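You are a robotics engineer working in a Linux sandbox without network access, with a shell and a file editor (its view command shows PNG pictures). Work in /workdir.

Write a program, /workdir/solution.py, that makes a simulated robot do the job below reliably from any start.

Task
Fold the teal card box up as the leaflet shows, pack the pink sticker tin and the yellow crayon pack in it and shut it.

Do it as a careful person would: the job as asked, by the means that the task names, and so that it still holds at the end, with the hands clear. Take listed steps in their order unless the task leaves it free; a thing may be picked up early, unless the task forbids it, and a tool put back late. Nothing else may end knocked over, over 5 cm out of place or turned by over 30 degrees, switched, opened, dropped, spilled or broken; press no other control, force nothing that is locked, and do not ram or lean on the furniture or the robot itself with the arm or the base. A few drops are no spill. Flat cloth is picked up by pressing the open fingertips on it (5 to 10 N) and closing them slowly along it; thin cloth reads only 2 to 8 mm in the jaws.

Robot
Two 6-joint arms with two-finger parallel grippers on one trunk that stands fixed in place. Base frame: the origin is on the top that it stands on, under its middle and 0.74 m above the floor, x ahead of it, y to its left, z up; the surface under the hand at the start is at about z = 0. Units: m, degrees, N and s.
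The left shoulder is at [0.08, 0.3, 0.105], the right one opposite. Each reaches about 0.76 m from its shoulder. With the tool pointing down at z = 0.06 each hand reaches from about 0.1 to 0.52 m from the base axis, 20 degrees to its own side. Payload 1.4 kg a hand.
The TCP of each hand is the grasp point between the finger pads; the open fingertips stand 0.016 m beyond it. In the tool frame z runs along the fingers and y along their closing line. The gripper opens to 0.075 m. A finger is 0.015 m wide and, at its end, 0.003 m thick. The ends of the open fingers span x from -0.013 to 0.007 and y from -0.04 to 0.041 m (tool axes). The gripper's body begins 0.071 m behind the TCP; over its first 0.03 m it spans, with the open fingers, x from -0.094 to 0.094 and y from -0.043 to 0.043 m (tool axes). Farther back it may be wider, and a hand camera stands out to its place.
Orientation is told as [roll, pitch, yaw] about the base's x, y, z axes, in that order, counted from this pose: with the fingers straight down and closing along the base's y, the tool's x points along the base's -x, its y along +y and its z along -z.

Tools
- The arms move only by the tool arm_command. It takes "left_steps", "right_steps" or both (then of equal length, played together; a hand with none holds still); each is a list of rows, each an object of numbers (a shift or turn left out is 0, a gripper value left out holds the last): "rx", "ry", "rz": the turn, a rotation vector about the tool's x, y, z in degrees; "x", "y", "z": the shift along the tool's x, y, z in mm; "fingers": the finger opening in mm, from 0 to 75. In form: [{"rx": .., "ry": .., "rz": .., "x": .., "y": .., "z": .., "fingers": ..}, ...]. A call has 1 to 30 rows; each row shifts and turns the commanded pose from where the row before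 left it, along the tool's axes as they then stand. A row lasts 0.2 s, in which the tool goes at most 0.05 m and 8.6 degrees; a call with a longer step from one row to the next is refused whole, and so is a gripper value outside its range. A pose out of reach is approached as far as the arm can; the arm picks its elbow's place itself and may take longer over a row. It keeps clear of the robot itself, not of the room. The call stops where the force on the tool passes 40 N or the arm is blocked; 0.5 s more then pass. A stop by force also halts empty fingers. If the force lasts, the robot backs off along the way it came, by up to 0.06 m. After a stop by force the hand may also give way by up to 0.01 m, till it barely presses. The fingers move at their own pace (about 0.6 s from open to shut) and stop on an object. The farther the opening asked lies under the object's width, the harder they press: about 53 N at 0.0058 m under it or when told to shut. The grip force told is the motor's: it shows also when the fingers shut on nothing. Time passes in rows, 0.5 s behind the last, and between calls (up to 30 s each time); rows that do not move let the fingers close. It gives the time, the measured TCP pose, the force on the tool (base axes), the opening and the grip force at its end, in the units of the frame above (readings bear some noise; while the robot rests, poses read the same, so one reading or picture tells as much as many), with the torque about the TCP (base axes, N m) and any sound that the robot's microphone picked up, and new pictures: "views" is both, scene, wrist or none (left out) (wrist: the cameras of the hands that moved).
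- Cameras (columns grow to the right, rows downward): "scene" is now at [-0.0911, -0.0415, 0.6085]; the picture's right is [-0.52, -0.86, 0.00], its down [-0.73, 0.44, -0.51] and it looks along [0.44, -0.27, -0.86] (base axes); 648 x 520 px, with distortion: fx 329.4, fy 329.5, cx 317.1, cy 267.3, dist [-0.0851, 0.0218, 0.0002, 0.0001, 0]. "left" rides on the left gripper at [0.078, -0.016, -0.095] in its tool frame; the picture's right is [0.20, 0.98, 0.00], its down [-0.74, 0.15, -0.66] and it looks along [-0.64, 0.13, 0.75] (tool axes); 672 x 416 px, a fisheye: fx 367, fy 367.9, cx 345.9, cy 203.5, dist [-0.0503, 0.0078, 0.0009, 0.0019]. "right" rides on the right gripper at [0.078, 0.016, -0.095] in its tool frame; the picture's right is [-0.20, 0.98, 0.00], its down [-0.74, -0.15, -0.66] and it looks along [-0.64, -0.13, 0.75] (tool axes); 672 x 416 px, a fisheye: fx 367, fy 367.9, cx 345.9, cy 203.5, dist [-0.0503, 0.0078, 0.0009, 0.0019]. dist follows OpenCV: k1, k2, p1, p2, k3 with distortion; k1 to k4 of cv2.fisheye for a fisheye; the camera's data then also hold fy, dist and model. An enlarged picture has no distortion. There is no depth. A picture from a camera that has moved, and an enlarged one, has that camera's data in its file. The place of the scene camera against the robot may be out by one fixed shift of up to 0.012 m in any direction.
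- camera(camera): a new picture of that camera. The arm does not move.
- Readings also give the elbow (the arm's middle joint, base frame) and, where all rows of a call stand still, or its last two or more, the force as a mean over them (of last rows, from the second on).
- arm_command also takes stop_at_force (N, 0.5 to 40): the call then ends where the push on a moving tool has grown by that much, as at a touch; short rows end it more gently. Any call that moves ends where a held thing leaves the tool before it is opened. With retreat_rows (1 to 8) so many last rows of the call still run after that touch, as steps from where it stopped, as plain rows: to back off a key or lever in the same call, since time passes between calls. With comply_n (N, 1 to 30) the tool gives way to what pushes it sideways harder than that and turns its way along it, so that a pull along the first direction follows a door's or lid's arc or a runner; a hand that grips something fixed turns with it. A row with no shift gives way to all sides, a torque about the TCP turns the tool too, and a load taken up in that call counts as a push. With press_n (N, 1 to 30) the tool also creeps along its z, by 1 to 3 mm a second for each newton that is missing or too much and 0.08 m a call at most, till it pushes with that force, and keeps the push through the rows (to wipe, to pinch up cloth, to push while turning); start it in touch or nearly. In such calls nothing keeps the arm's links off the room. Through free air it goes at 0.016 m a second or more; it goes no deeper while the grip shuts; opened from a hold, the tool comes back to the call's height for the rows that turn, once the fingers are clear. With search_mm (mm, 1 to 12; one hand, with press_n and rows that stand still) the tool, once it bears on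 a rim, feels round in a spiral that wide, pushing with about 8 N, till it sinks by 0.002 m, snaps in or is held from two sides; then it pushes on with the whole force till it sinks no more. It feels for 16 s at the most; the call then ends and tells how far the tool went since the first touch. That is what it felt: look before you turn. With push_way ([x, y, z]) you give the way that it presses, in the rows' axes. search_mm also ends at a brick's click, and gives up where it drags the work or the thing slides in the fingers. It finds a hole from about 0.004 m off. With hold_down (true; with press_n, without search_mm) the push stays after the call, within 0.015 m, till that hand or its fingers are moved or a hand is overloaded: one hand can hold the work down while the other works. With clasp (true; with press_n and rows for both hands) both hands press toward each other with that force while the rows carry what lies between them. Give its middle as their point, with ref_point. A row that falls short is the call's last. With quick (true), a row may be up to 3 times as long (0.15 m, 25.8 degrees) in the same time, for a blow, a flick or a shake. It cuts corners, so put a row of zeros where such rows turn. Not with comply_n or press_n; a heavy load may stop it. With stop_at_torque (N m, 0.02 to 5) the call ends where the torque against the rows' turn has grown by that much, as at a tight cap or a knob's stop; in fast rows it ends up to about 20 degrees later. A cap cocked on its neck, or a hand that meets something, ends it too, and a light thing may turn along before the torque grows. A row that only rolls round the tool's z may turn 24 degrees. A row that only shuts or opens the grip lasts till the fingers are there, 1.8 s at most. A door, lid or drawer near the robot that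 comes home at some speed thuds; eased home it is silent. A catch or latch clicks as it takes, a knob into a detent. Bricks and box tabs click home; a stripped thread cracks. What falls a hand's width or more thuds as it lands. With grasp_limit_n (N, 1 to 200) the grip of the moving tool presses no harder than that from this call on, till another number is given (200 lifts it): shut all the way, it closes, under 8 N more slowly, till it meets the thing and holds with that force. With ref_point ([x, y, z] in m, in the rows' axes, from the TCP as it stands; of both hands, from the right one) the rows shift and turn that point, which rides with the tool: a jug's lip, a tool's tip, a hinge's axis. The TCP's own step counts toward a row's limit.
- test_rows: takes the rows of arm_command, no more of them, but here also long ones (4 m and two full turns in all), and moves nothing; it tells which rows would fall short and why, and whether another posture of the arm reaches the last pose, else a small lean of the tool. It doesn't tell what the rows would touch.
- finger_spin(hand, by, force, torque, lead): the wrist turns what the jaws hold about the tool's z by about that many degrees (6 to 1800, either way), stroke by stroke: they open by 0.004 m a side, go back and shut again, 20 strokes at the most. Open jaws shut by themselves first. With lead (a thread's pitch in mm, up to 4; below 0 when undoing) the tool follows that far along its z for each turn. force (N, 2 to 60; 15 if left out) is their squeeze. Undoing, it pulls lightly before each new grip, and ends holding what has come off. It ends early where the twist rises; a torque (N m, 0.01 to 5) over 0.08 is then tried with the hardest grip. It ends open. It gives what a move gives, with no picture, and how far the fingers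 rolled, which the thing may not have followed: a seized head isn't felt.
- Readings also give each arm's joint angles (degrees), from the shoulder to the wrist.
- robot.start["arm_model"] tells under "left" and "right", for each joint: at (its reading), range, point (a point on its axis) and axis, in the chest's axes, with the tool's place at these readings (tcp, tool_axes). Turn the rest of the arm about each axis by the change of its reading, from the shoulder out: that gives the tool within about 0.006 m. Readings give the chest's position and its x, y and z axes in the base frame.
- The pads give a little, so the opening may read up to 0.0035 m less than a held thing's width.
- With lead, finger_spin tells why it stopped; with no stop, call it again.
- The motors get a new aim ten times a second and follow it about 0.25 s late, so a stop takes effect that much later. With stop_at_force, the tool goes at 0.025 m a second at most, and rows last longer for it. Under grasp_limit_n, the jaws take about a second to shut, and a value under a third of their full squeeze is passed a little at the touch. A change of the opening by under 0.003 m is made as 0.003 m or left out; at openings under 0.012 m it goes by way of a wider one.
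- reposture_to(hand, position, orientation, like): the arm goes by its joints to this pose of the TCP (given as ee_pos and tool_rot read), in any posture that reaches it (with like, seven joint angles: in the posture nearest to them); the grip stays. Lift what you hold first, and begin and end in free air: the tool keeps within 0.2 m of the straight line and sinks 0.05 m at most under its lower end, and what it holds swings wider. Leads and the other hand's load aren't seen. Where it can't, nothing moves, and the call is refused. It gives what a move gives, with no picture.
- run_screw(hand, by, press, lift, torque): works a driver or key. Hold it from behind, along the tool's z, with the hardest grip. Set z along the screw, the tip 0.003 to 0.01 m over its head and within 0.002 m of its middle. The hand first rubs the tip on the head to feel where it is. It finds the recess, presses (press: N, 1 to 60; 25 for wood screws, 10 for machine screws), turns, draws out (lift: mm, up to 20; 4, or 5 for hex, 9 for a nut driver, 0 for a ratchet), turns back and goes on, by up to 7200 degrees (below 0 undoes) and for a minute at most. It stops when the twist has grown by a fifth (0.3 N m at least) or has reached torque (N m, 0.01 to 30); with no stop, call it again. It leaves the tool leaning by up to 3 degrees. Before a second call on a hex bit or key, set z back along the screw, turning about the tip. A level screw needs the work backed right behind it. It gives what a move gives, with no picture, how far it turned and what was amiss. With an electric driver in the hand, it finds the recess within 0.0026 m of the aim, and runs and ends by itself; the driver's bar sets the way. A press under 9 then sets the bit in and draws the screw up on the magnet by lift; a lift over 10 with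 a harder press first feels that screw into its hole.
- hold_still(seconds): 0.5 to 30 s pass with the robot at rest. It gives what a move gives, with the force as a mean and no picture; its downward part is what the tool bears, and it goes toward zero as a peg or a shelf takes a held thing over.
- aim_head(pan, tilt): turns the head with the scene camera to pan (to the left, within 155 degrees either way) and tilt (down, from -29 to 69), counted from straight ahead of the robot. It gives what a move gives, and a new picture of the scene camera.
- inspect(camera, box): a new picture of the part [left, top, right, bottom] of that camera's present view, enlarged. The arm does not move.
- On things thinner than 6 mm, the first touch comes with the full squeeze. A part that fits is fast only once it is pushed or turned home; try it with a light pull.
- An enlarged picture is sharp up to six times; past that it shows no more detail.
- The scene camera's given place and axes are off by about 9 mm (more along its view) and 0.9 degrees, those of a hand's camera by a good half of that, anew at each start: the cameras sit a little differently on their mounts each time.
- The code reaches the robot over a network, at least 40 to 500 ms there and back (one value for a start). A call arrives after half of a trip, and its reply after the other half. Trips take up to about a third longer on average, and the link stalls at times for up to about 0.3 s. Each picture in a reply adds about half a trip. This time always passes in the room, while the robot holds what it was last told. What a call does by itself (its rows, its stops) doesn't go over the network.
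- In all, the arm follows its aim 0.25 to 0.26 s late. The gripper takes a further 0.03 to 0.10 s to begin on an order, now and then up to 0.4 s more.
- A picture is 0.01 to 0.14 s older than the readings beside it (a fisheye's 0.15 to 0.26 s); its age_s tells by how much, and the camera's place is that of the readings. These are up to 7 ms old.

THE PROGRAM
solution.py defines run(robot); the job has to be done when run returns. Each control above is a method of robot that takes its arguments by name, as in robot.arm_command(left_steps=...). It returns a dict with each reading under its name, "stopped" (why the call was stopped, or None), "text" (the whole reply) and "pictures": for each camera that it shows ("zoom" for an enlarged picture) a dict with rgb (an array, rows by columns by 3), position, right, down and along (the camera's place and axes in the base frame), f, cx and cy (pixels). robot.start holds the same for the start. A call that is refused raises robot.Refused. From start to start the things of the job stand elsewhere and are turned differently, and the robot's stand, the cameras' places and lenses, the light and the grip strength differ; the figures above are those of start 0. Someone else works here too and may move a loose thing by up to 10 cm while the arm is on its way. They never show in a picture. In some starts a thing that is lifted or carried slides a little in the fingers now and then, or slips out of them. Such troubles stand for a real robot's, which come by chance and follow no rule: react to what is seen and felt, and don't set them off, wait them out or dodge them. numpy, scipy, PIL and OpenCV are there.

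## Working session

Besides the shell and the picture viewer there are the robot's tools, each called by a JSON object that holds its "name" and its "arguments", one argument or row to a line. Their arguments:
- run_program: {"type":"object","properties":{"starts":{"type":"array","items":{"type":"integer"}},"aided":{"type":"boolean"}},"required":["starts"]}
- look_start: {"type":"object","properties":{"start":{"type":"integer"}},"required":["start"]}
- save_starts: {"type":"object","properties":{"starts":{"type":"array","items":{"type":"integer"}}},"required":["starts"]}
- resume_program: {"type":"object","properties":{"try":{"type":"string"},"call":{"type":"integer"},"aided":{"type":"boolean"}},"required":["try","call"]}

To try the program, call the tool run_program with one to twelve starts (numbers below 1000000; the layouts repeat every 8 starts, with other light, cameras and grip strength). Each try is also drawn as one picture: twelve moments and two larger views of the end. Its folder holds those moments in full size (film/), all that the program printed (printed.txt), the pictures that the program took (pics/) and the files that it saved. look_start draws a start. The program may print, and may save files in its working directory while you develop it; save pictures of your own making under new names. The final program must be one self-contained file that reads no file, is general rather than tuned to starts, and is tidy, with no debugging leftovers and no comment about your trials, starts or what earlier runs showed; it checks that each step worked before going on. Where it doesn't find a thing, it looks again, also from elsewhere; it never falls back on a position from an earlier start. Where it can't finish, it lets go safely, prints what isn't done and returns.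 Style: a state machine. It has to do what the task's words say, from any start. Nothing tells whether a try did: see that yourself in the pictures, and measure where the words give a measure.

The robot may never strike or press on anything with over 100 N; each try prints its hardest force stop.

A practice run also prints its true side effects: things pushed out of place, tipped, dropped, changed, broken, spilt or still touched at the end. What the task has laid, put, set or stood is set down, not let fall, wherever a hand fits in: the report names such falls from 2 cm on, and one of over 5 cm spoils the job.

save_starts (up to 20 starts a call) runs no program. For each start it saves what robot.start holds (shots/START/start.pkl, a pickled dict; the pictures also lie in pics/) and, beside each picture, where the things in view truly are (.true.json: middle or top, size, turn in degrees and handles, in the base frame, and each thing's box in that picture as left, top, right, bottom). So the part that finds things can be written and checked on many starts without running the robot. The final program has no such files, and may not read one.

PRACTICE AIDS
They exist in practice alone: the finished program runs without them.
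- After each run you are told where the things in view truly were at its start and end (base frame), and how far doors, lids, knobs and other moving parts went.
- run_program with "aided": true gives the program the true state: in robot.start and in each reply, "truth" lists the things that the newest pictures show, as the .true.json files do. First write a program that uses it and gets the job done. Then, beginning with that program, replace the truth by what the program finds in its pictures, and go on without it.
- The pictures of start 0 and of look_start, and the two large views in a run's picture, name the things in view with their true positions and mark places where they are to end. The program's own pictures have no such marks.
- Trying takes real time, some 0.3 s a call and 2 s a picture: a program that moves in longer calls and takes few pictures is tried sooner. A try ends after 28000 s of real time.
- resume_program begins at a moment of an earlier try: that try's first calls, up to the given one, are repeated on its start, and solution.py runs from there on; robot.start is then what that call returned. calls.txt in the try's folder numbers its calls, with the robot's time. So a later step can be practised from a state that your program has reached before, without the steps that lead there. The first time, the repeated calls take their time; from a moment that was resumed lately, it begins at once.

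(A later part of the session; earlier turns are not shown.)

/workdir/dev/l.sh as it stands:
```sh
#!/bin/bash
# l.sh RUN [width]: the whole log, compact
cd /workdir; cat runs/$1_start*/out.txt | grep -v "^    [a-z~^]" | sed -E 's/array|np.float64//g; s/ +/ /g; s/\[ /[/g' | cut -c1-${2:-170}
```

{"name": "run_program", "arguments": {
  "starts": [8,9,10,11,12,13,14,15],
  "aided": true
}}

```text
start 8: the program ran to its end; ended at 761 s after 305 calls; force stops 1, the hardest at 40 N; side effects: none; picture: runs/072_start8/film.png
truly, at the start (base frame, m): teal card box middle [0.156, -0.147, 0.002], turned 5.0 degrees; pink sticker tin middle [0.079, -0.51, 0.009], turned -1.0 degrees; teal card box inside top [0.156, -0.145, 0.003], turned 5.0 degrees; yellow crayon pack middle [0.233, -0.492, 0.008], turned -22.0 degrees; teal card box inner wall middle [0.172, -0.321, 0.002], turned to -0.0 degrees (shut 90.0, open 0.0); teal card box wall top middle [0.169, -0.289, 0.002], turned to -0.0 degrees (shut 90.0, open 0.0); teal card box right lid wing middle [0.244, 0.082, 0.002], turned to 0.0 degrees (shut 90.0, open 0.0); teal card box front wall middle [0.166, -0.257, 0.002], turned to -0.0 degrees (shut 90.0, open 0.0); teal card box left front ear middle [0.046, -0.265, 0.002], turned to -0.0 degrees (shut 90.0, open 0.0); teal card box lid flap middle [0.126, 0.169, 0.002], turned to 0.0 degrees (shut 90.0, open 0.0); teal card box right front ear middle [0.286, -0.243, 0.002], turned to -0.0 degrees (shut 90.0, open 0.0); teal card box lid middle [0.136, 0.069, 0.002], turned to 0.0 degrees (shut 90.0, open 0.0); teal card box right back ear middle [0.266, -0.028, 0.002], turned to 0.0 degrees (shut 90.0, open 0.0); teal card box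 left side middle [0.036, -0.158, 0.002], turned to 0.0 degrees (shut 90.0, open 0.0); teal card box back wall middle [0.145, -0.036, 0.002], turned to -0.0 degrees (shut 90.0, open 0.0); teal card box right side middle [0.276, -0.135, 0.002], turned to -0.0 degrees (shut 90.0, open 0.0)
truly, at the end (base frame, m): teal card box middle [0.209, -0.023, 0.002], turned -37.0 degrees; pink sticker tin middle [0.079, -0.51, 0.009], turned -1.0 degrees; teal card box inside top [0.21, -0.022, 0.003], turned -37.0 degrees; yellow crayon pack middle [0.233, -0.492, 0.008], turned -22.0 degrees; teal card box left lid wing middle [0.256, 0.218, 0.002], turned to 0.1 degrees (shut 90.0, open 0.0); teal card box lid flap middle [0.402, 0.229, 0.002], turned to 0.4 degrees (shut 90.0, open 0.0); teal card box right front ear middle [0.225, -0.17, 0.029], turned to -12.2 degrees (shut 90.0, open 0.0); card box leaflet middle [0.471, -0.211, 0.133], turned -108.0 degrees; teal card box lid middle [0.341, 0.149, 0.002], turned to 0.0 degrees (shut 90.0, open 0.0); teal card box left back ear middle [0.19, 0.124, 0.03], turned to -25.6 degrees (shut 90.0, open 0.0); teal card box inner wall middle [0.103, -0.162, 0.003], turned to -0.0 degrees (shut 90.0, open 0.0); teal card box right side middle [0.285, -0.081, 0.03], turned to 82.1 degrees (shut 90.0, open 0.0); teal card box wall top middle [0.122, -0.137, 0.002], turned to 0.4 degrees (shut 90.0, open 0.0); teal card box front wall middle [0.142, -0.111, 0.002], turned to 0.6 degrees (shut 90.0, open 0.0); teal card box back wall middle [0.277, 0.065, 0.002], turned to -0.0 degrees (shut 90.0, open 0.0); teal card box right lid wing middle [0.43, 0.085, 0.002], turned to 0.1 degrees (shut 90.0, open 0.0)
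truly, parts that move: teal card box inner wall turns from 90 (shut) to 0 (open) degrees: -0 at the start, -0 to -0 on the way, -0 at the end; teal card box wall top turns from 90 (shut) to 0 (open) degrees: -0 at the start, -0 to 0.4 on the way, 0.4 at the end; teal card box right lid wing turns from 90 (shut) to 0 (open) degrees: 0 at the start, 0 to 0.1 on the way, 0.1 at the end; teal card box front wall turns from 90 (shut) to 0 (open) degrees: -0 at the start, -0 to 0.9 on the way, 0.6 at the end; teal card box left front ear turns from 90 (shut) to 0 (open) degrees: -0 at the start, -57.8 to 0.2 on the way, -29.6 at the end; teal card box lid flap turns from 90 (shut) to 0 (open) degrees: 0 at the start, 0 to 0.5 on the way, 0.4 at the end; teal card box right front ear turns from 90 (shut) to 0 (open) degrees: -0 at the start, -30 to -0 on the way, -12.2 at the end; teal card box lid turns from 90 (shut) to 0 (open) degrees: 0 at the start, -0.2 to 0.9 on the way, 0 at the end
fold_sides: right arm: stopped in row 1 (right hand): the force on the tool passed its limit at 40 N (the readings are from after the stop); the commanded pose is now the measured one
fold_sides: right arm: row 1 (row 1: the arm can't take that pose from this posture; short by 0.0 m and 4.0 degrees)
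turn_ears: the right back ear has withstood 8 tries
Not done: turn ears, raise front wall, roll inner wall, crease lid parts, raise back wall, pack, shut

start 9: the program ran to its end; ended at 876 s after 375 calls; force stops 1, the hardest at 47 N; side effects: none; picture: runs/072_start9/film.png
truly, at the start (base frame, m): teal card box middle [0.189, 0.108, 0.002], turned 38.0 degrees; pink sticker tin middle [0.04, -0.155, 0.009], turned -18.0 degrees; teal card box inside top [0.188, 0.11, 0.003], turned 38.0 degrees; yellow crayon pack middle [0.303, -0.127, 0.008], turned 34.0 degrees; card box leaflet middle [0.497, 0.256, 0.133], turned -96.0 degrees; teal card box right side middle [0.284, 0.183, 0.002], turned to -0.0 degrees (shut 90.0, open 0.0); teal card box right back ear middle [0.217, 0.267, 0.002], turned to 0.0 degrees (shut 90.0, open 0.0); teal card box right front ear middle [0.35, 0.098, 0.002], turned to -0.0 degrees (shut 90.0, open 0.0); teal card box right lid wing middle [0.139, 0.349, 0.002], turned to 0.0 degrees (shut 90.0, open 0.0); teal card box inner wall middle [0.297, -0.029, 0.002], turned to -0.0 degrees (shut 90.0, open 0.0); teal card box back wall middle [0.12, 0.195, 0.002], turned to -0.0 degrees (shut 90.0, open 0.0); teal card box front wall middle [0.257, 0.021, 0.002], turned to -0.0 degrees (shut 90.0, open 0.0); teal card box wall top middle [0.277, -0.004, 0.002], turned to -0.0 degrees (shut 90.0, open 0.0); teal card box left front ear middle [0.161, -0.051, 0.002], turned to -0.0 degrees (shut 90.0, open 0.0); teal card box lid middle [0.055, 0.278, 0.002], turned to -0.0 degrees (shut 90.0, open 0.0); teal card box left side middle [0.094, 0.034, 0.002], turned to 0.0 degrees (shut 90.0, open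 0.0)
truly, at the end (base frame, m): teal card box middle [0.176, 0.099, 0.002], turned 25.0 degrees; pink sticker tin middle [0.437, -0.377, 0.009], turned -17.0 degrees; teal card box inside top [0.176, 0.101, 0.003], turned 25.0 degrees; yellow crayon pack middle [0.307, -0.369, 0.008], turned 34.0 degrees; teal card box right lid wing middle [0.184, 0.345, 0.002], turned to 0.1 degrees (shut 90.0, open 0.0); teal card box right back ear middle [0.216, 0.236, 0.031], turned to -1.4 degrees (shut 90.0, open 0.0); card box leaflet middle [0.498, 0.256, 0.133], turned -96.0 degrees; teal card box lid middle [0.086, 0.296, 0.002], turned to 0.0 degrees (shut 90.0, open 0.0); teal card box right side middle [0.261, 0.138, 0.031], turned to 87.8 degrees (shut 90.0, open 0.0); teal card box back wall middle [0.13, 0.2, 0.002], turned to -0.0 degrees (shut 90.0, open 0.0); teal card box lid flap middle [0.044, 0.387, 0.002], turned to 0.4 degrees (shut 90.0, open 0.0); teal card box left back ear middle [0.039, 0.154, 0.029], turned to -11.5 degrees (shut 90.0, open 0.0); teal card box right front ear middle [0.319, 0.053, 0.03], turned to -37.7 degrees (shut 90.0, open 0.0); teal card box left lid wing middle [-0.015, 0.253, 0.002], turned to 0.2 degrees (shut 90.0, open 0.0); teal card box inner wall middle [0.25, -0.06, 0.002], turned to 0.5 degrees (shut 90.0, open 0.0); teal card box wall top middle [0.236, -0.031, 0.002], turned to -0.4 degrees (shut 90.0, open 0.0)
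truly, parts that move: teal card box right side turns from 90 (shut) to 0 (open) degrees: -0 at the start, -0 to 160.8 on the way, 87.8 at the end; teal card box right back ear turns from 90 (shut) to 0 (open) degrees: 0 at the start, -76.5 to 2.2 on the way, -1.4 at the end; teal card box right front ear turns from 90 (shut) to 0 (open) degrees: -0 at the start, -76.6 to -0 on the way, -37.7 at the end; teal card box right lid wing turns from 90 (shut) to 0 (open) degrees: 0 at the start, 0 to 0.1 on the way, 0.1 at the end; teal card box inner wall turns from 90 (shut) to 0 (open) degrees: -0 at the start, -0 to 0.5 on the way, 0.5 at the end; teal card box back wall turns from 90 (shut) to 0 (open) degrees: -0 at the start, -0.4 to 0.3 on the way, -0 at the end; teal card box front wall turns from 90 (shut) to 0 (open) degrees: -0 at the start, -0.1 to 0.6 on the way, 0.1 at the end; teal card box wall top turns from 90 (shut) to 0 (open) degrees: -0 at the start, -0.5 to 0.3 on the way, -0.4 at the end
make_room: the yellow crayon pack is not under the hand
make_room: the yellow crayon pack is not under the hand
fold_sides: right arm: stopped in row 2 (right hand): the force on the tool passed its limit at 47 N (the readings are from after the stop); the commanded pose is now the measured one
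turn_ears: the right back ear has withstood 8 tries
Not done: turn ears, raise front wall, roll inner wall, crease lid parts, raise back wall, pack, shut

start 10: the program ran to its end; ended at 871 s after 339 calls; force stops 2, the hardest at 40 N; side effects: none; picture: runs/072_start10/film.png
truly, at the start (base frame, m): teal card box middle [0.165, 0.125, 0.002], turned 12.0 degrees; pink sticker tin middle [0.037, -0.107, 0.009], turned 11.0 degrees; teal card box inside top [0.165, 0.127, 0.003], turned 12.0 degrees; yellow crayon pack middle [0.219, -0.141, 0.008], turned 6.0 degrees; teal card box right back ear middle [0.261, 0.256, 0.002], turned to 0.0 degrees (shut 90.0, open 0.0); card box leaflet middle [0.459, 0.308, 0.133], turned -76.0 degrees; teal card box right lid wing middle [0.227, 0.363, 0.002], turned to 0.0 degrees (shut 90.0, open 0.0); teal card box right side middle [0.283, 0.15, 0.002], turned to -0.0 degrees (shut 90.0, open 0.0); teal card box back wall middle [0.142, 0.234, 0.002], turned to -0.0 degrees (shut 90.0, open 0.0); teal card box lid middle [0.12, 0.337, 0.002], turned to 0.0 degrees (shut 90.0, open 0.0); teal card box lid flap middle [0.1, 0.436, 0.002], turned to 0.0 degrees (shut 90.0, open 0.0); teal card box right front ear middle [0.305, 0.045, 0.002], turned to -0.0 degrees (shut 90.0, open 0.0); teal card box left lid wing middle [0.013, 0.318, 0.002], turned to 0.0 degrees (shut 90.0, open 0.0); teal card box left back ear middle [0.025, 0.206, 0.002], turned to 0.0 degrees (shut 90.0, open 0.0); teal card box front wall middle [0.188, 0.017, 0.002], turned to -0.0 degrees (shut 90.0, open 0.0); teal card box inner wall middle [0.202, -0.046, 0.002], turned to -0.0 degrees (shut 90.0, open 0.0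)
truly, at the end (base frame, m): teal card box middle [0.246, 0.038, 0.002], turned 57.0 degrees; pink sticker tin middle [0.491, -0.35, 0.009], turned 11.0 degrees; teal card box inside top [0.244, 0.039, 0.003], turned 57.0 degrees; yellow crayon pack middle [0.261, -0.374, 0.008], turned 6.0 degrees; card box leaflet middle [0.459, 0.308, 0.133], turned -76.0 degrees; teal card box right back ear middle [0.206, 0.175, 0.031], turned to -1.3 degrees (shut 90.0, open 0.0); teal card box right lid wing middle [0.12, 0.249, 0.002], turned to 0.2 degrees (shut 90.0, open 0.0); teal card box left front ear middle [0.27, -0.111, 0.029], turned to -38.2 degrees (shut 90.0, open 0.0); teal card box right side middle [0.296, 0.116, 0.031], turned to 87.6 degrees (shut 90.0, open 0.0); teal card box lid middle [0.064, 0.155, 0.002], turned to 0.0 degrees (shut 90.0, open 0.0); teal card box back wall middle [0.153, 0.098, 0.002], turned to -0.0 degrees (shut 90.0, open 0.0); teal card box right front ear middle [0.391, 0.076, 0.03], turned to -36.5 degrees (shut 90.0, open 0.0); teal card box left side middle [0.195, -0.041, 0.031], turned to 84.5 degrees (shut 90.0, open 0.0); teal card box inner wall middle [0.393, -0.057, 0.002], turned to 0.4 degrees (shut 90.0, open 0.0); teal card box lid flap middle [-0.021, 0.209, 0.002], turned to 0.2 degrees (shut 90.0, open 0.0); teal card box wall top middle [0.366, -0.039, 0.002], turned to 0.3 degrees (shut 90.0, open 0.0)
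truly, parts that move: teal card box right back ear turns from 90 (shut) to 0 (open) degrees: 0 at the start, -75.4 to 1.4 on the way, -1.3 at the end; teal card box right lid wing turns from 90 (shut) to 0 (open) degrees: 0 at the start, 0 to 0.2 on the way, 0.2 at the end; teal card box right side turns from 90 (shut) to 0 (open) degrees: -0 at the start, -0 to 160.4 on the way, 87.6 at the end; teal card box back wall turns from 90 (shut) to 0 (open) degrees: -0 at the start, -0.5 to 0.1 on the way, -0 at the end; teal card box lid turns from 90 (shut) to 0 (open) degrees: 0 at the start, -0.1 to 0.1 on the way, 0 at the end; teal card box lid flap turns from 90 (shut) to 0 (open) degrees: 0 at the start, 0 to 0.2 on the way, 0.2 at the end; teal card box right front ear turns from 90 (shut) to 0 (open) degrees: -0 at the start, -75.4 to -0 on the way, -36.5 at the end; teal card box left lid wing turns from 90 (shut) to 0 (open) degrees: 0 at the start, 0 to 0.1 on the way, 0.1 at the end
make_room: the pink sticker tin is not under the hand
fold_sides: left arm: stopped in row 8 (left hand): the force on the tool passed its limit at 40 N (the readings are from after the stop); the commanded pose is now the measured one
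fold_sides: left arm: row 1 (row 1: the arm can't take that pose from this posture; short by 0.0 m and 3.0 degrees)
fold_sides: left arm: stopped in row 7 (left hand): the force on the tool passed its limit at 40 N (the readings are from after the stop); the commanded pose is now the measured one
turn_ears: the right back ear has withstood 8 tries
Not done: turn ears, raise front wall, roll inner wall, crease lid parts, raise back wall, pack, shut

start 11: the program ran to its end; ended at 1074 s after 465 calls; force stops 1, the hardest at 40 N; side effects: none; picture: runs/072_start11/film.png
truly, at the start (base frame, m): teal card box middle [0.19, 0.111, 0.002], turned -8.0 degrees; pink sticker tin middle [0.059, -0.168, 0.009], turned 31.0 degrees; teal card box inside top [0.19, 0.113, 0.003], turned -8.0 degrees; yellow crayon pack middle [0.21, -0.225, 0.008], turned 27.0 degrees; card box leaflet middle [0.52, 0.224, 0.133], turned -87.0 degrees; teal card box right lid wing middle [0.329, 0.313, 0.002], turned to 0.0 degrees (shut 90.0, open 0.0); teal card box right back ear middle [0.324, 0.201, 0.002], turned to 0.0 degrees (shut 90.0, open 0.0); teal card box lid middle [0.221, 0.325, 0.002], turned to 0.0 degrees (shut 90.0, open 0.0); teal card box back wall middle [0.206, 0.221, 0.002], turned to -0.0 degrees (shut 90.0, open 0.0); teal card box lid flap middle [0.235, 0.425, 0.002], turned to 0.0 degrees (shut 90.0, open 0.0); teal card box right side middle [0.309, 0.094, 0.002], turned to -0.0 degrees (shut 90.0, open 0.0); teal card box left lid wing middle [0.113, 0.344, 0.002], turned to 0.0 degrees (shut 90.0, open 0.0); teal card box right front ear middle [0.294, -0.012, 0.002], turned to -0.0 degrees (shut 90.0, open 0.0);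 teal card box left back ear middle [0.086, 0.235, 0.002], turned to 0.0 degrees (shut 90.0, open 0.0); teal card box inner wall middle [0.165, -0.062, 0.002], turned to -0.0 degrees (shut 90.0, open 0.0); teal card box wall top middle [0.17, -0.03, 0.002], turned to -0.0 degrees (shut 90.0, open 0.0)
truly, at the end (base frame, m): teal card box middle [0.215, -0.004, 0.002], turned 61.0 degrees; pink sticker tin middle [0.059, -0.168, 0.009], turned 31.0 degrees; teal card box inside top [0.214, -0.003, 0.003], turned 61.0 degrees; yellow crayon pack middle [0.239, -0.348, 0.008], turned 27.0 degrees; teal card box left front ear middle [0.26, -0.144, 0.03], turned to -10.3 degrees (shut 90.0, open 0.0); card box leaflet middle [0.521, 0.224, 0.133], turned -87.0 degrees; teal card box right back ear middle [0.167, 0.13, 0.03], turned to 1.2 degrees (shut 90.0, open 0.0); teal card box right lid wing middle [0.077, 0.199, 0.002], turned to 0.1 degrees (shut 90.0, open 0.0); teal card box right side middle [0.261, 0.078, 0.031], turned to 84.3 degrees (shut 90.0, open 0.0); teal card box left side middle [0.169, -0.087, 0.03], turned to 82.3 degrees (shut 90.0, open 0.0); teal card box inner wall middle [0.368, -0.09, 0.002], turned to 0.3 degrees (shut 90.0, open 0.0); teal card box wall top middle [0.34, -0.074, 0.002], turned to 0.2 degrees (shut 90.0, open 0.0); teal card box front wall middle [0.312, -0.058, 0.002], turned to 0.1 degrees (shut 90.0, open 0.0); teal card box right front ear middle [0.357, 0.029, 0.03], turned to -7.9 degrees (shut 90.0, open 0.0); teal card box back wall middle [0.119, 0.05, 0.002], turned to -0.0 degrees (shut 90.0, open 0.0); teal card box lid middle [0.027, 0.102, 0.002], turned to 0.0 degrees (shut 90.0, open 0.0)
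truly, parts that move: teal card box right lid wing turns from 90 (shut) to 0 (open) degrees: 0 at the start, 0 to 0.1 on the way, 0.1 at the end; teal card box right back ear turns from 90 (shut) to 0 (open) degrees: 0 at the start, -17.2 to 2.6 on the way, 1.2 at the end; teal card box lid turns from 90 (shut) to 0 (open) degrees: 0 at the start, -0.1 to 1.1 on the way, 0 at the end; teal card box back wall turns from 90 (shut) to 0 (open) degrees: -0 at the start, -2.1 to 0.1 on the way, -0 at the end; teal card box lid flap turns from 90 (shut) to 0 (open) degrees: 0 at the start, 0 to 0.2 on the way, 0.2 at the end; teal card box right side turns from 90 (shut) to 0 (open) degrees: -0 at the start, -0 to 144.2 on the way, 84.3 at the end; teal card box left lid wing turns from 90 (shut) to 0 (open) degrees: 0 at the start, 0 to 0.1 on the way, 0.1 at the end; teal card box right front ear turns from 90 (shut) to 0 (open) degrees: -0 at the start, -21.4 to -0 on the way, -7.9 at the end
get_ready: the blank is not where it was seen
get_ready: the blank is not where it was seen
get_ready: the blank is not where it was seen
get_ready: the blank is not where it was seen
get_ready: the blank is not where it was seen
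get_ready: the blank is not where it was seen
get_ready: the blank is not where it was seen
get_ready: the blank is not where it was seen
get_ready: the blank is not where it was seen
get_ready: the blank is not where it was seen
get_ready: the blank is not where it was seen
make_room: the pink sticker tin is not under the hand
make_room: the pink sticker tin is not under the hand
make_room: the pink sticker tin is not under the hand
make_room: the pink sticker tin is not under the hand
make_room: the pink sticker tin is not under the hand
make_room: the pink sticker tin is not under the hand
make_room: the pink sticker tin is not under the hand
make_room: the pink sticker tin is not under the hand
fold_sides: left arm: stopped in row 7 (left hand): the force on the tool passed its limit at 40 N (the readings are from after the stop); the commanded pose is now the measured one
turn_ears: the right back ear has withstood 8 tries
Not done: turn ears, raise front wall, roll inner wall, crease lid parts, raise back wall, pack, shut

start 12: the program ran to its end; ended at 805 s after 332 calls; force stops 0; side effects: none; picture: runs/072_start12/film.png
truly, at the start (base frame, m): teal card box middle [0.175, 0.114, 0.002], turned 18.0 degrees; pink sticker tin middle [0.141, -0.159, 0.009], turned 3.0 degrees; teal card box inside top [0.175, 0.115, 0.003], turned 18.0 degrees; yellow crayon pack middle [0.315, -0.17, 0.008], turned 39.0 degrees; teal card box right back ear middle [0.257, 0.253, 0.002], turned to 0.0 degrees (shut 90.0, open 0.0); teal card box right lid wing middle [0.212, 0.356, 0.002], turned to 0.0 degrees (shut 90.0, open 0.0); teal card box right side middle [0.29, 0.151, 0.002], turned to -0.0 degrees (shut 90.0, open 0.0);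 teal card box back wall middle [0.141, 0.219, 0.002], turned to -0.0 degrees (shut 90.0, open 0.0); card box leaflet middle [0.49, 0.146, 0.133], turned -71.0 degrees; teal card box lid middle [0.109, 0.32, 0.002], turned to 0.0 degrees (shut 90.0, open 0.0); teal card box right front ear middle [0.323, 0.048, 0.002], turned to -0.0 degrees (shut 90.0, open 0.0); teal card box lid flap middle [0.078, 0.416, 0.002], turned to 0.0 degrees (shut 90.0, open 0.0); teal card box inner wall middle [0.229, -0.053, 0.002], turned to -0.0 degrees (shut 90.0, open 0.0); teal card box left lid wing middle [0.004, 0.289, 0.002], turned to 0.0 degrees (shut 90.0, open 0.0); teal card box left back ear middle [0.028, 0.179, 0.002], turned to 0.0 degrees (shut 90.0, open 0.0); teal card box front wall middle [0.209, 0.008, 0.002], turned to -0.0 degrees (shut 90.0, open 0.0)
truly, at the end (base frame, m): teal card box middle [0.209, -0.043, 0.002], turned 63.0 degrees; pink sticker tin middle [0.484, -0.366, 0.009], turned 3.0 degrees; teal card box inside top [0.208, -0.042, 0.003], turned 63.0 degrees; yellow crayon pack middle [0.322, -0.353, 0.008], turned 39.0 degrees; teal card box left front ear middle [0.249, -0.189, 0.029], turned to -36.2 degrees (shut 90.0, open 0.0); teal card box left side middle [0.166, -0.127, 0.031], turned to 84.5 degrees (shut 90.0, open 0.0); teal card box inner wall middle [0.365, -0.123, 0.003], turned to 0.4 degrees (shut 90.0, open 0.0); teal card box wall top middle [0.337, -0.108, 0.002], turned to 0.1 degrees (shut 90.0, open 0.0); card box leaflet middle [0.49, 0.146, 0.133], turned -71.0 degrees; teal card box front wall middle [0.308, -0.094, 0.002], turned to 0.9 degrees (shut 90.0, open 0.0); teal card box right back ear middle [0.156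, 0.088, 0.031], turned to 1.7 degrees (shut 90.0, open 0.0); teal card box right lid wing middle [0.064, 0.155, 0.002], turned to 0.1 degrees (shut 90.0, open 0.0); teal card box right side middle [0.252, 0.04, 0.031], turned to 87.8 degrees (shut 90.0, open 0.0); teal card box left back ear middle [0.068, -0.095, 0.029], turned to -35.6 degrees (shut 90.0, open 0.0); teal card box right front ear middle [0.35, 0.009, 0.03], turned to -37.2 degrees (shut 90.0, open 0.0); pink tea beaker middle [0.284, -0.79, 0.045], turned -90.0 degrees
truly, parts that move: teal card box right back ear turns from 90 (shut) to 0 (open) degrees: 0 at the start, -76.8 to 2 on the way, 1.7 at the end; teal card box right lid wing turns from 90 (shut) to 0 (open) degrees: 0 at the start, 0 to 0.1 on the way, 0.1 at the end; teal card box right side turns from 90 (shut) to 0 (open) degrees: -0 at the start, -0 to 160.9 on the way, 87.8 at the end; teal card box back wall turns from 90 (shut) to 0 (open) degrees: -0 at the start, -0.5 to 0.1 on the way, 0 at the end; teal card box lid turns from 90 (shut) to 0 (open) degrees: 0 at the start, -0.2 to 0.3 on the way, -0 at the end; teal card box right front ear turns from 90 (shut) to 0 (open) degrees: -0 at the start, -76.9 to -0 on the way, -37.2 at the end; teal card box lid flap turns from 90 (shut) to 0 (open) degrees: 0 at the start, 0 to 0.3 on the way, 0.3 at the end; teal card box inner wall turns from 90 (shut) to 0 (open) degrees: -0 at the start, -0 to 0.5 on the way, 0.4 at the end
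make_room: the yellow crayon pack is not under the hand
make_room: the yellow crayon pack is not under the hand
turn_ears: the right back ear has withstood 8 tries
Not done: turn ears, raise front wall, roll inner wall, crease lid parts, raise back wall, pack, shut

start 13: the program ran to its end; ended at 803 s after 323 calls; force stops 0; side effects: none; picture: runs/072_start13/film.png
truly, at the start (base frame, m): teal card box middle [0.184, -0.14, 0.002], turned -8.0 degrees; pink sticker tin middle [0.042, -0.456, 0.009], turned -19.0 degrees; teal card box inside top [0.184, -0.138, 0.003], turned -8.0 degrees; yellow crayon pack middle [0.234, -0.498, 0.008], turned -28.0 degrees; teal card box lid flap middle [0.231, 0.174, 0.002], turned to 0.0 degrees (shut 90.0, open 0.0); teal card box inner wall middle [0.159, -0.313, 0.002], turned to -0.0 degrees (shut 90.0, open 0.0); teal card box right lid wing middle [0.325, 0.062, 0.002], turned to 0.0 degrees (shut 90.0, open 0.0); teal card box wall top middle [0.163, -0.281, 0.002], turned to -0.0 degrees (shut 90.0, open 0.0); teal card box lid middle [0.216, 0.074, 0.002], turned to 0.0 degrees (shut 90.0, open 0.0); teal card box front wall middle [0.168, -0.249, 0.002], turned to -0.0 degrees (shut 90.0, open 0.0); teal card box right front ear middle [0.288, -0.264, 0.002], turned to -0.0 degrees (shut 90.0, open 0.0); teal card box left front ear middle [0.049, -0.228, 0.002], turned to -0.0 degrees (shut 90.0, open 0.0); teal card box left lid wing middle [0.108, 0.094, 0.002], turned to 0.0 degrees (shut 90.0, open 0.0); teal card box right back ear middle [0.319, -0.051, 0.002], turned to 0.0 degrees (shut 90.0, open 0.0); card box leaflet middle [0.527, -0.08, 0.133], turned -83.0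 degrees; teal card box back wall middle [0.2, -0.03, 0.002], turned to -0.0 degrees (shut 90.0, open 0.0)
truly, at the end (base frame, m): teal card box middle [0.219, -0.14, 0.002], turned 35.0 degrees; pink sticker tin middle [0.041, -0.52, 0.009], turned -18.0 degrees; teal card box inside top [0.218, -0.139, 0.003], turned 35.0 degrees; yellow crayon pack middle [0.234, -0.498, 0.008], turned -28.0 degrees; teal card box left front ear middle [0.185, -0.287, 0.029], turned to -38.0 degrees (shut 90.0, open 0.0); teal card box inner wall middle [0.318, -0.284, 0.002], turned to 0.4 degrees (shut 90.0, open 0.0); teal card box wall top middle [0.3, -0.258, 0.002], turned to 0.3 degrees (shut 90.0, open 0.0); teal card box front wall middle [0.282, -0.231, 0.002], turned to 0.3 degrees (shut 90.0, open 0.0); teal card box left side middle [0.142, -0.193, 0.031], turned to 86.2 degrees (shut 90.0, open 0.0); teal card box right front ear middle [0.364, -0.168, 0.03], turned to -19.3 degrees (shut 90.0, open 0.0); teal card box right side middle [0.296, -0.087, 0.031], turned to 85.3 degrees (shut 90.0, open 0.0); teal card box right lid wing middle [0.184, 0.103, 0.002], turned to 0.1 degrees (shut 90.0, open 0.0); teal card box left back ear middle [0.07, -0.12, 0.03], turned to -37.9 degrees (shut 90.0, open 0.0); teal card box lid flap middle [0.039, 0.121, 0.002], turned to 0.4 degrees (shut 90.0, open 0.0); teal card box back wall middle [0.156, -0.049, 0.002], turned to -1.0 degrees (shut 90.0, open 0.0); card box leaflet middle [0.527, -0.08, 0.133], turned -83.0 degrees
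truly, parts that move: teal card box lid flap turns from 90 (shut) to 0 (open) degrees: 0 at the start, 0 to 0.4 on the way, 0.4 at the end; teal card box inner wall turns from 90 (shut) to 0 (open) degrees: -0 at the start, -0 to 0.5 on the way, 0.4 at the end; teal card box right lid wing turns from 90 (shut) to 0 (open) degrees: 0 at the start, 0 to 0.1 on the way, 0.1 at the end; teal card box wall top turns from 90 (shut) to 0 (open) degrees: -0 at the start, -0.4 to 0.4 on the way, 0.3 at the end; teal card box lid turns from 90 (shut) to 0 (open) degrees: 0 at the start, -0.1 to 0.8 on the way, 0.7 at the end; teal card box front wall turns from 90 (shut) to 0 (open) degrees: -0 at the start, -0.2 to 0.3 on the way, 0.3 at the end; teal card box right front ear turns from 90 (shut) to 0 (open) degrees: -0 at the start, -46.8 to -0 on the way, -19.3 at the end; teal card box left front ear turns from 90 (shut) to 0 (open) degrees: -0 at the start, -77.5 to 0.3 on the way, -38 at the end
fold_sides: left arm: row 1 (row 1: the arm can't take that pose from this posture; short by 0.0 m and 5.0 degrees)
fold_sides: left arm: row 1 (row 1: the arm can't take that pose from this posture; short by 0.0 m and 4.0 degrees)
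turn_ears: the right back ear has withstood 8 tries
Not done: turn ears, raise front wall, roll inner wall, crease lid parts, raise back wall, pack, shut

start 14: the program ran to its end; ended at 843 s after 298 calls; force stops 0; side effects: none; picture: runs/072_start14/film.png
truly, at the start (base frame, m): teal card box middle [0.214, -0.122, 0.002], turned 1.0 degrees; pink sticker tin middle [0.169, -0.439, 0.009], turned 30.0 degrees; teal card box inside top [0.214, -0.12, 0.003], turned 1.0 degrees; yellow crayon pack middle [0.328, -0.404, 0.008], turned 32.0 degrees; teal card box right lid wing middle [0.321, 0.099, 0.002], turned to 0.0 degrees (shut 90.0, open 0.0); teal card box lid flap middle [0.211, 0.196, 0.002], turned to 0.0 degrees (shut 90.0, open 0.0); teal card box lid middle [0.212, 0.095, 0.002], turned to 0.0 degrees (shut 90.0, open 0.0); teal card box right back ear middle [0.334, -0.013, 0.002], turned to 0.0 degrees (shut 90.0, open 0.0); card box leaflet middle [0.515, -0.027, 0.133], turned -98.0 degrees; teal card box left lid wing middle [0.102, 0.097, 0.002], turned to 0.0 degrees (shut 90.0, open 0.0); teal card box back wall middle [0.213, -0.011, 0.002], turned to -0.0 degrees (shut 90.0, open 0.0); teal card box inner wall middle [0.216, -0.297, 0.002], turned to -0.0 degrees (shut 90.0, open 0.0); teal card box wall top middle [0.216, -0.265, 0.002], turned to -0.0 degrees (shut 90.0, open 0.0); teal card box left front ear middle [0.095, -0.231, 0.002], turned to -0.0 degrees (shut 90.0, open 0.0); teal card box right side middle [0.335, -0.12, 0.002], turned to -0.0 degrees (shut 90.0, open 0.0); teal card box front wall middle [0.215, -0.232, 0.002], turned to -0.0 degrees (shut 90.0, open 0.0)
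truly, at the end (base frame, m): teal card box middle [0.251, 0.084, 0.002], turned 18.0 degrees; pink sticker tin middle [0.169, -0.439, 0.009], turned 30.0 degrees; teal card box inside top [0.25, 0.085, 0.003], turned 18.0 degrees; yellow crayon pack middle [0.328, -0.404, 0.008], turned 32.0 degrees; teal card box right lid wing middle [0.285, 0.327, 0.002], turned to 0.5 degrees (shut 90.0, open 0.0); teal card box right back ear middle [0.303, 0.215, 0.031], turned to 1.4 degrees (shut 90.0, open 0.0); teal card box lid middle [0.182, 0.289, 0.002], turned to 0.0 degrees (shut 90.0, open 0.0); teal card box lid flap middle [0.15, 0.384, 0.002], turned to 0.3 degrees (shut 90.0, open 0.0); teal card box back wall middle [0.216, 0.189, 0.002], turned to -0.0 degrees (shut 90.0, open 0.0); teal card box right side middle [0.338, 0.113, 0.031], turned to 88.9 degrees (shut 90.0, open 0.0); teal card box left lid wing middle [0.077, 0.257, 0.002], turned to 0.3 degrees (shut 90.0, open 0.0); teal card box left back ear middle [0.118, 0.149, 0.031], turned to -27.0 degrees (shut 90.0, open 0.0); teal card box inner wall middle [0.306, -0.082, 0.002], turned to 0.5 degrees (shut 90.0, open 0.0); teal card box left side middle [0.164, 0.055, 0.031], turned to 89.9 degrees (shut 90.0, open 0.0); teal card box left front ear middle [0.184, -0.049, 0.031], turned to -26.9 degrees (shut 90.0, open 0.0); teal card box wall top middle [0.296, -0.052, 0.002], turned to -0.5 degrees (shut 90.0, open 0.0)
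truly, parts that move: teal card box right lid wing turns from 90 (shut) to 0 (open) degrees: 0 at the start, 0 to 0.6 on the way, 0.5 at the end; teal card box lid flap turns from 90 (shut) to 0 (open) degrees: 0 at the start, 0 to 0.3 on the way, 0.3 at the end; teal card box lid turns from 90 (shut) to 0 (open) degrees: 0 at the start, -0.1 to 0.8 on the way, 0 at the end; teal card box right back ear turns from 90 (shut) to 0 (open) degrees: 0 at the start, -76.8 to 9.1 on the way, 1.4 at the end; teal card box left lid wing turns from 90 (shut) to 0 (open) degrees: 0 at the start, 0 to 0.4 on the way, 0.3 at the end; teal card box back wall turns from 90 (shut) to 0 (open) degrees: -0 at the start, -1 to 0.3 on the way, -0 at the end; teal card box inner wall turns from 90 (shut) to 0 (open) degrees: -0 at the start, -0 to 0.5 on the way, 0.5 at the end; teal card box wall top turns from 90 (shut) to 0 (open) degrees: -0 at the start, -0.5 to 0.4 on the way, -0.5 at the end
turn_ears: the right back ear has withstood 8 tries
Not done: turn ears, raise front wall, roll inner wall, crease lid parts, raise back wall, pack, shut

start 15: the program ran to its end; ended at 719 s after 293 calls; force stops 1, the hardest at 44 N; side effects: none; picture: runs/072_start15/film.png
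truly, at the start (base frame, m): teal card box middle [0.261, -0.219, 0.002], turned 52.0 degrees; pink sticker tin middle [0.365, -0.549, 0.009], turned 10.0 degrees; teal card box inside top [0.26, -0.218, 0.003], turned 52.0 degrees; yellow crayon pack middle [0.508, -0.425, 0.008], turned 57.0 degrees; teal card box left front ear middle [0.273, -0.38, 0.002], turned to -0.0 degrees (shut 90.0, open 0.0); teal card box left side middle [0.188, -0.315, 0.002], turned to 0.0 degrees (shut 90.0, open 0.0); teal card box left back ear middle [0.103, -0.249, 0.002], turned to 0.0 degrees (shut 90.0, open 0.0); teal card box front wall middle [0.349, -0.287, 0.002], turned to -0.0 degrees (shut 90.0, open 0.0); card box leaflet middle [0.46, -0.025, 0.133], turned -54.0 degrees; teal card box wall top middle [0.375, -0.307, 0.002], turned to -0.0 degrees (shut 90.0, open 0.0); teal card box right lid wing middle [0.154, 0.002, 0.002], turned to 0.0 degrees (shut 90.0, open 0.0); teal card box inner wall middle [0.4, -0.326, 0.002], turned to -0.0 degrees (shut 90.0, open 0.0); teal card box right back ear middle [0.25, -0.058, 0.002], turned to 0.0 degrees (shut 90.0, open 0.0); teal card box back wall middle [0.174, -0.151, 0.002], turned to -0.0 degrees (shut 90.0, open 0.0); teal card box left lid wing middle [0.021, -0.171, 0.002], turned to 0.0 degrees (shut 90.0, open 0.0); teal card box right side middle [0.335, -0.124, 0.002], turned to -0.0 degrees (shut 90.0, open 0.0)
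truly, at the end (base frame, m): teal card box middle [0.251, -0.195, 0.002], turned 75.0 degrees; pink sticker tin middle [0.365, -0.549, 0.009], turned 10.0 degrees; teal card box inside top [0.25, -0.195, 0.003], turned 75.0 degrees; yellow crayon pack middle [0.513, -0.431, 0.008], turned 59.0 degrees; card box leaflet middle [0.47, -0.011, 0.133], turned -50.0 degrees; teal card box left back ear middle [0.126, -0.282, 0.028], turned to -47.2 degrees (shut 90.0, open 0.0); teal card box right back ear middle [0.171, -0.078, 0.031], turned to 3.6 degrees (shut 90.0, open 0.0); teal card box left side middle [0.227, -0.287, 0.031], turned to 83.5 degrees (shut 90.0, open 0.0); teal card box right side middle [0.276, -0.104, 0.031], turned to 84.5 degrees (shut 90.0, open 0.0); teal card box left lid wing middle [0.011, -0.244, 0.002], turned to 0.1 degrees (shut 90.0, open 0.0); teal card box right lid wing middle [0.068, -0.033, 0.002], turned to 0.2 degrees (shut 90.0, open 0.0); teal card box right front ear middle [0.38, -0.118, 0.029], turned to -27.4 degrees (shut 90.0, open 0.0); teal card box left front ear middle [0.329, -0.319, 0.03], turned to -9.8 degrees (shut 90.0, open 0.0); teal card box back wall middle [0.144, -0.166, 0.002], turned to -0.0 degrees (shut 90.0, open 0.0); teal card box lid middle [0.043, -0.139, 0.002], turned to 0.0 degrees (shut 90.0, open 0.0)
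truly, parts that move: teal card box left front ear turns from 90 (shut) to 0 (open) degrees: -0 at the start, -25 to 0.3 on the way, -9.8 at the end; teal card box left side turns from 90 (shut) to 0 (open) degrees: 0 at the start, 0 to 147.1 on the way, 83.5 at the end; teal card box left back ear turns from 90 (shut) to 0 (open) degrees: 0 at the start, -50.6 to 0.1 on the way, -47.2 at the end; teal card box front wall turns from 90 (shut) to 0 (open) degrees: -0 at the start, -0.4 to 0.9 on the way, 0 at the end; teal card box wall top turns from 90 (shut) to 0 (open) degrees: -0 at the start, -0 to 0.1 on the way, 0.1 at the end; teal card box right lid wing turns from 90 (shut) to 0 (open) degrees: 0 at the start, 0 to 0.2 on the way, 0.2 at the end; teal card box inner wall turns from 90 (shut) to 0 (open) degrees: -0 at the start, -0 to 0.1 on the way, 0.1 at the end; teal card box right back ear turns from 90 (shut) to 0 (open) degrees: 0 at the start, -38.2 to 11.5 on the way, 3.6 at the end
fold_sides: right arm: stopped in row 2 (right hand): the force on the tool passed its limit at 44 N (the readings are from after the stop); the commanded pose is now the measured one
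turn_ears: the box is not made out
recover: the box is not made out
recover: no clear way for the right arm
recover: no clear way for the right arm
recover: no clear way for the right arm
recover: no clear way for the right arm
recover: no clear way for the right arm
recover: no clear way for the right arm
recover: no clear way for the right arm
recover: no clear way for the right arm
recover: no clear way for the right arm
recover: no clear way for the right arm
recover: the box is not made out
turn_ears: no hand can reach
turn_ears: no hand can reach
turn_ears: no hand can reach
turn_ears: the right back ear has withstood 8 tries
Not done: turn ears, raise front wall, roll inner wall, crease lid parts, raise back wall, pack, shut
```

```bash
cd /workdir; dev/l.sh 072 200 >/dev/null; sed -E 's/array|np.float64//g; s/ +/ /g' runs/072_start14/out.txt | grep -A12 -m1 "TurnEar" | cut -c1-200; diff /tmp/src_071/e_strokes.py src/e_strokes.py | grep -n -i -B2 -A8 "station(\|stations" | head -60
```

```text
-- TurnEar right back ear 13.3 left (0, 1) [-50. -40.] call 175
 hold r tip [-51.4 -40.1 3.5] lag [-1.3 -0.1 0. ] F [-1.8 -2.8 14.1] gap 0.0 box 297 80 3 0 
 round l tip [92.5 44.8 37.7] lag [-0.5 -1.3 0.5] F [-2. 0.3 -0.3] gap 8.6 box 297 79 3 0 rbe=-3 rs=108 rfe=-26
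 back l tip [96.2 96.7 38.2] lag [ 4.9 -5.2 0.9] F [-1.4 -1. -0.4] gap 46.8 box 296 80 4 0 rs=118 rfe=-27
 look 491 1.00 at [293. 80. 3.] err [-9. 4.6 1.4] | rs=92 rfe=-23 rbe=-3 | STATE 191 9m
-- TurnEar right back ear 16.7 left (0, -1) [ -50. -110.] call 191
 hold r tip [ -50.1 -111.5 3.7] lag [-0.1 -1.5 -0. ] F [-0.6 0.4 13.4] gap 0.0 box 293 80 3 0 
 round l tip [92.8 44.4 38. ] lag [-0.2 -0.4 0.9] F [-0.8 1.2 -0.1] gap 4.7 box 293 80 3 0 rs=99 rfe=-26
 back l tip [99.1 93.3 37.2] lag [ 3.5 -4.2 -0.1] F [-0.1 -2. -0.3] gap 46.8 box 290 82 5 0 rs=115 rfe=-27
 look 474 0.99 at [288. 83. 5.] err [-9.6 3.9 1.1] | rfe=-27 | STATE 206 10m
-- TurnEar right back ear 15.9 left (0, -1) [ -50. -110.] call 206
 hold r tip [ -51. -110.8 2.5] lag [-0.9 -0.8 -0.1] F [-0.8 -3.1 13.6] gap 0.0 box 288 83 4 0 
 round l tip [94.5 44.4 37.2] lag [ 1.4 -0.4 0. ] F [ 1. -1.3 -0.3] gap 4.3 box 288 83 5 0 rs=94
52->         ways = [(abs(x) * 0.05 + abs(tilt) * 0.2, [self.path(x, tilt, flip)[i][0] for i in (0, 2, 5, 8, 11)], (x, tilt, flip))
53-191c192,193
54:<         ways = [(abs(tilt) * 0.2, [self.station(tilt, flip, angle)[0] for angle in np.linspace(self.first, self.ROUND, 4)], (tilt, flip))
55----
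56:>         ways = [(abs(tilt) * 0.2, [self.station(tilt, flip, angle)[0] @ shift(z=-back)
57->                                    for angle, back in zip(np.linspace(self.first, self.ROUND, 4)[[0, 0, 1, 2, 3]], (30, 0, 0, 0, 0))], (tilt, flip))
58-269,270c271,274
59-<     """Push the lid from behind until the back wall stands, while the other hand holds the box."""
60-<     FAR, ALONG = 128.0, (95, 110, 124)
61----
62->     """Push the lid from behind until the back wall stands, while the other hand holds the box.
63-> 
64->     The more the lid's own crease is bent already, the nearer to it the hand pushes.
--
113->         arm.move([place @ pose for pose in (self.on_lid(settings, self.over, 18), self.backing(settings, 16, 40), self.backing(settings, 16),
114-346,347c352,353
115:<         for station in self.STATIONS:
116-<             goal = poking(self.on_flap(*station) + [0, -3, 0])
117----
118:>         for lid, flap in self.STATIONS:
119->             goal = poking(self.on_flap(max(lid, self.over + 2), flap) + [0, self.deeper - 3, 0])
120-351,352c357
121-<             show(other, "poke %d %d given %.1f" % (*station, np.linalg.norm(given)))
122-<         zoom(job.rig, place[:3, 3], 110)
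123----
124->             show(other, "poke %d %d given %.1f" % (lid, flap, np.linalg.norm(given)))
125-356,358c361,362
126-<         show(other, "SET")
--
196->     def __init__(self, box, name, lying, way):
197->         self.name, self.way = name, way
198:>         stations = np.array([shift(*way * part + 14 * UP) @ lying for part in (0, 0.25, 0.5, 1)])
199:>         super().__init__(box, [(cost, stations @ pose, pose) for cost, pose in holds_at([(0, 0, 0), (0, 12, 3), (0, -12, 3)], ITEMS[name][2])],
200->                          0.0, ())
201-> 
202->     def key_poses(self, place):
203->         return self.poses
204-> 
205->     def do(self, job, arm, pose, holds):
206->         lying = hover(job, arm, self.name, shift(z=55) @ pose, WIDE)
207->         arm.move([shift(z=height) @ lying @ pose for height in (55, 50, 45, 40)], 0)
```

```bash
cd /workdir; ls runs/060_start6 | head -20 | tr '\n' ' '; sed -n '/^class TurnEar/,/^def lid_stages/p' /tmp/src_071/e_strokes.py | diff - <(sed -n '/^class TurnEar/,/^def lid_stages/p' src/e_strokes.py); ls -d /tmp/src*; grep -A4 -m2 "TurnEar" runs/063_start6/out.txt | sed -E 's/ +/ /g' | cut -c1-170;  sed -E 's/array|np.float64//g; s/ +/ /g' runs/072_start14/out.txt | grep -B3 -m1 "TurnEar" | cut -c1-200
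```

```text
calls.txt film film.png out.txt pics printed.txt snaps.pkl solution.py state_102.pkl state_120.pkl state_137.pkl state_154.pkl state_171.pkl state_188.pkl state_205.pkl state_218.pkl state_227.pkl state_244.pkl state_253.pkl state_270.pkl 9c9,10
<         ways = [(abs(tilt) * 0.2, [self.station(tilt, flip, angle)[0] for angle in np.linspace(self.first, self.ROUND, 4)], (tilt, flip))
---
>         ways = [(abs(tilt) * 0.2, [self.station(tilt, flip, angle)[0] @ shift(z=-back)
>                                    for angle, back in zip(np.linspace(self.first, self.ROUND, 4)[[0, 0, 1, 2, 3]], (30, 0, 0, 0, 0))], (tilt, flip))
/tmp/src_064
/tmp/src_067
/tmp/src_071
 over r tip [-17.8 -54.6 27.1] lag [-2.8 5.8 9.9] F [-3. 6.8 25.4] gap 36.0 box 297 80 3 0 lfe=-21 rfe=-17 ls=147 lbe=-21
 press r tip [-17.8 -56.6 23.7] lag [-2.9 3.7 -0. ] F [-2.1 5.7 22.4] gap 36.0 box 297 80 3 0 lfe=-42 rfe=-17 ls=153 lbe=-43
 look 515 0.99 at [297. 80. 3.] err [-9.6 4.2 1.3] | ls=90 lfe=-27 lbe=-27 | STATE 175 8m
-- TurnEar right back ear 13.3 left (0, 1) [-50. -40.] call 175
```

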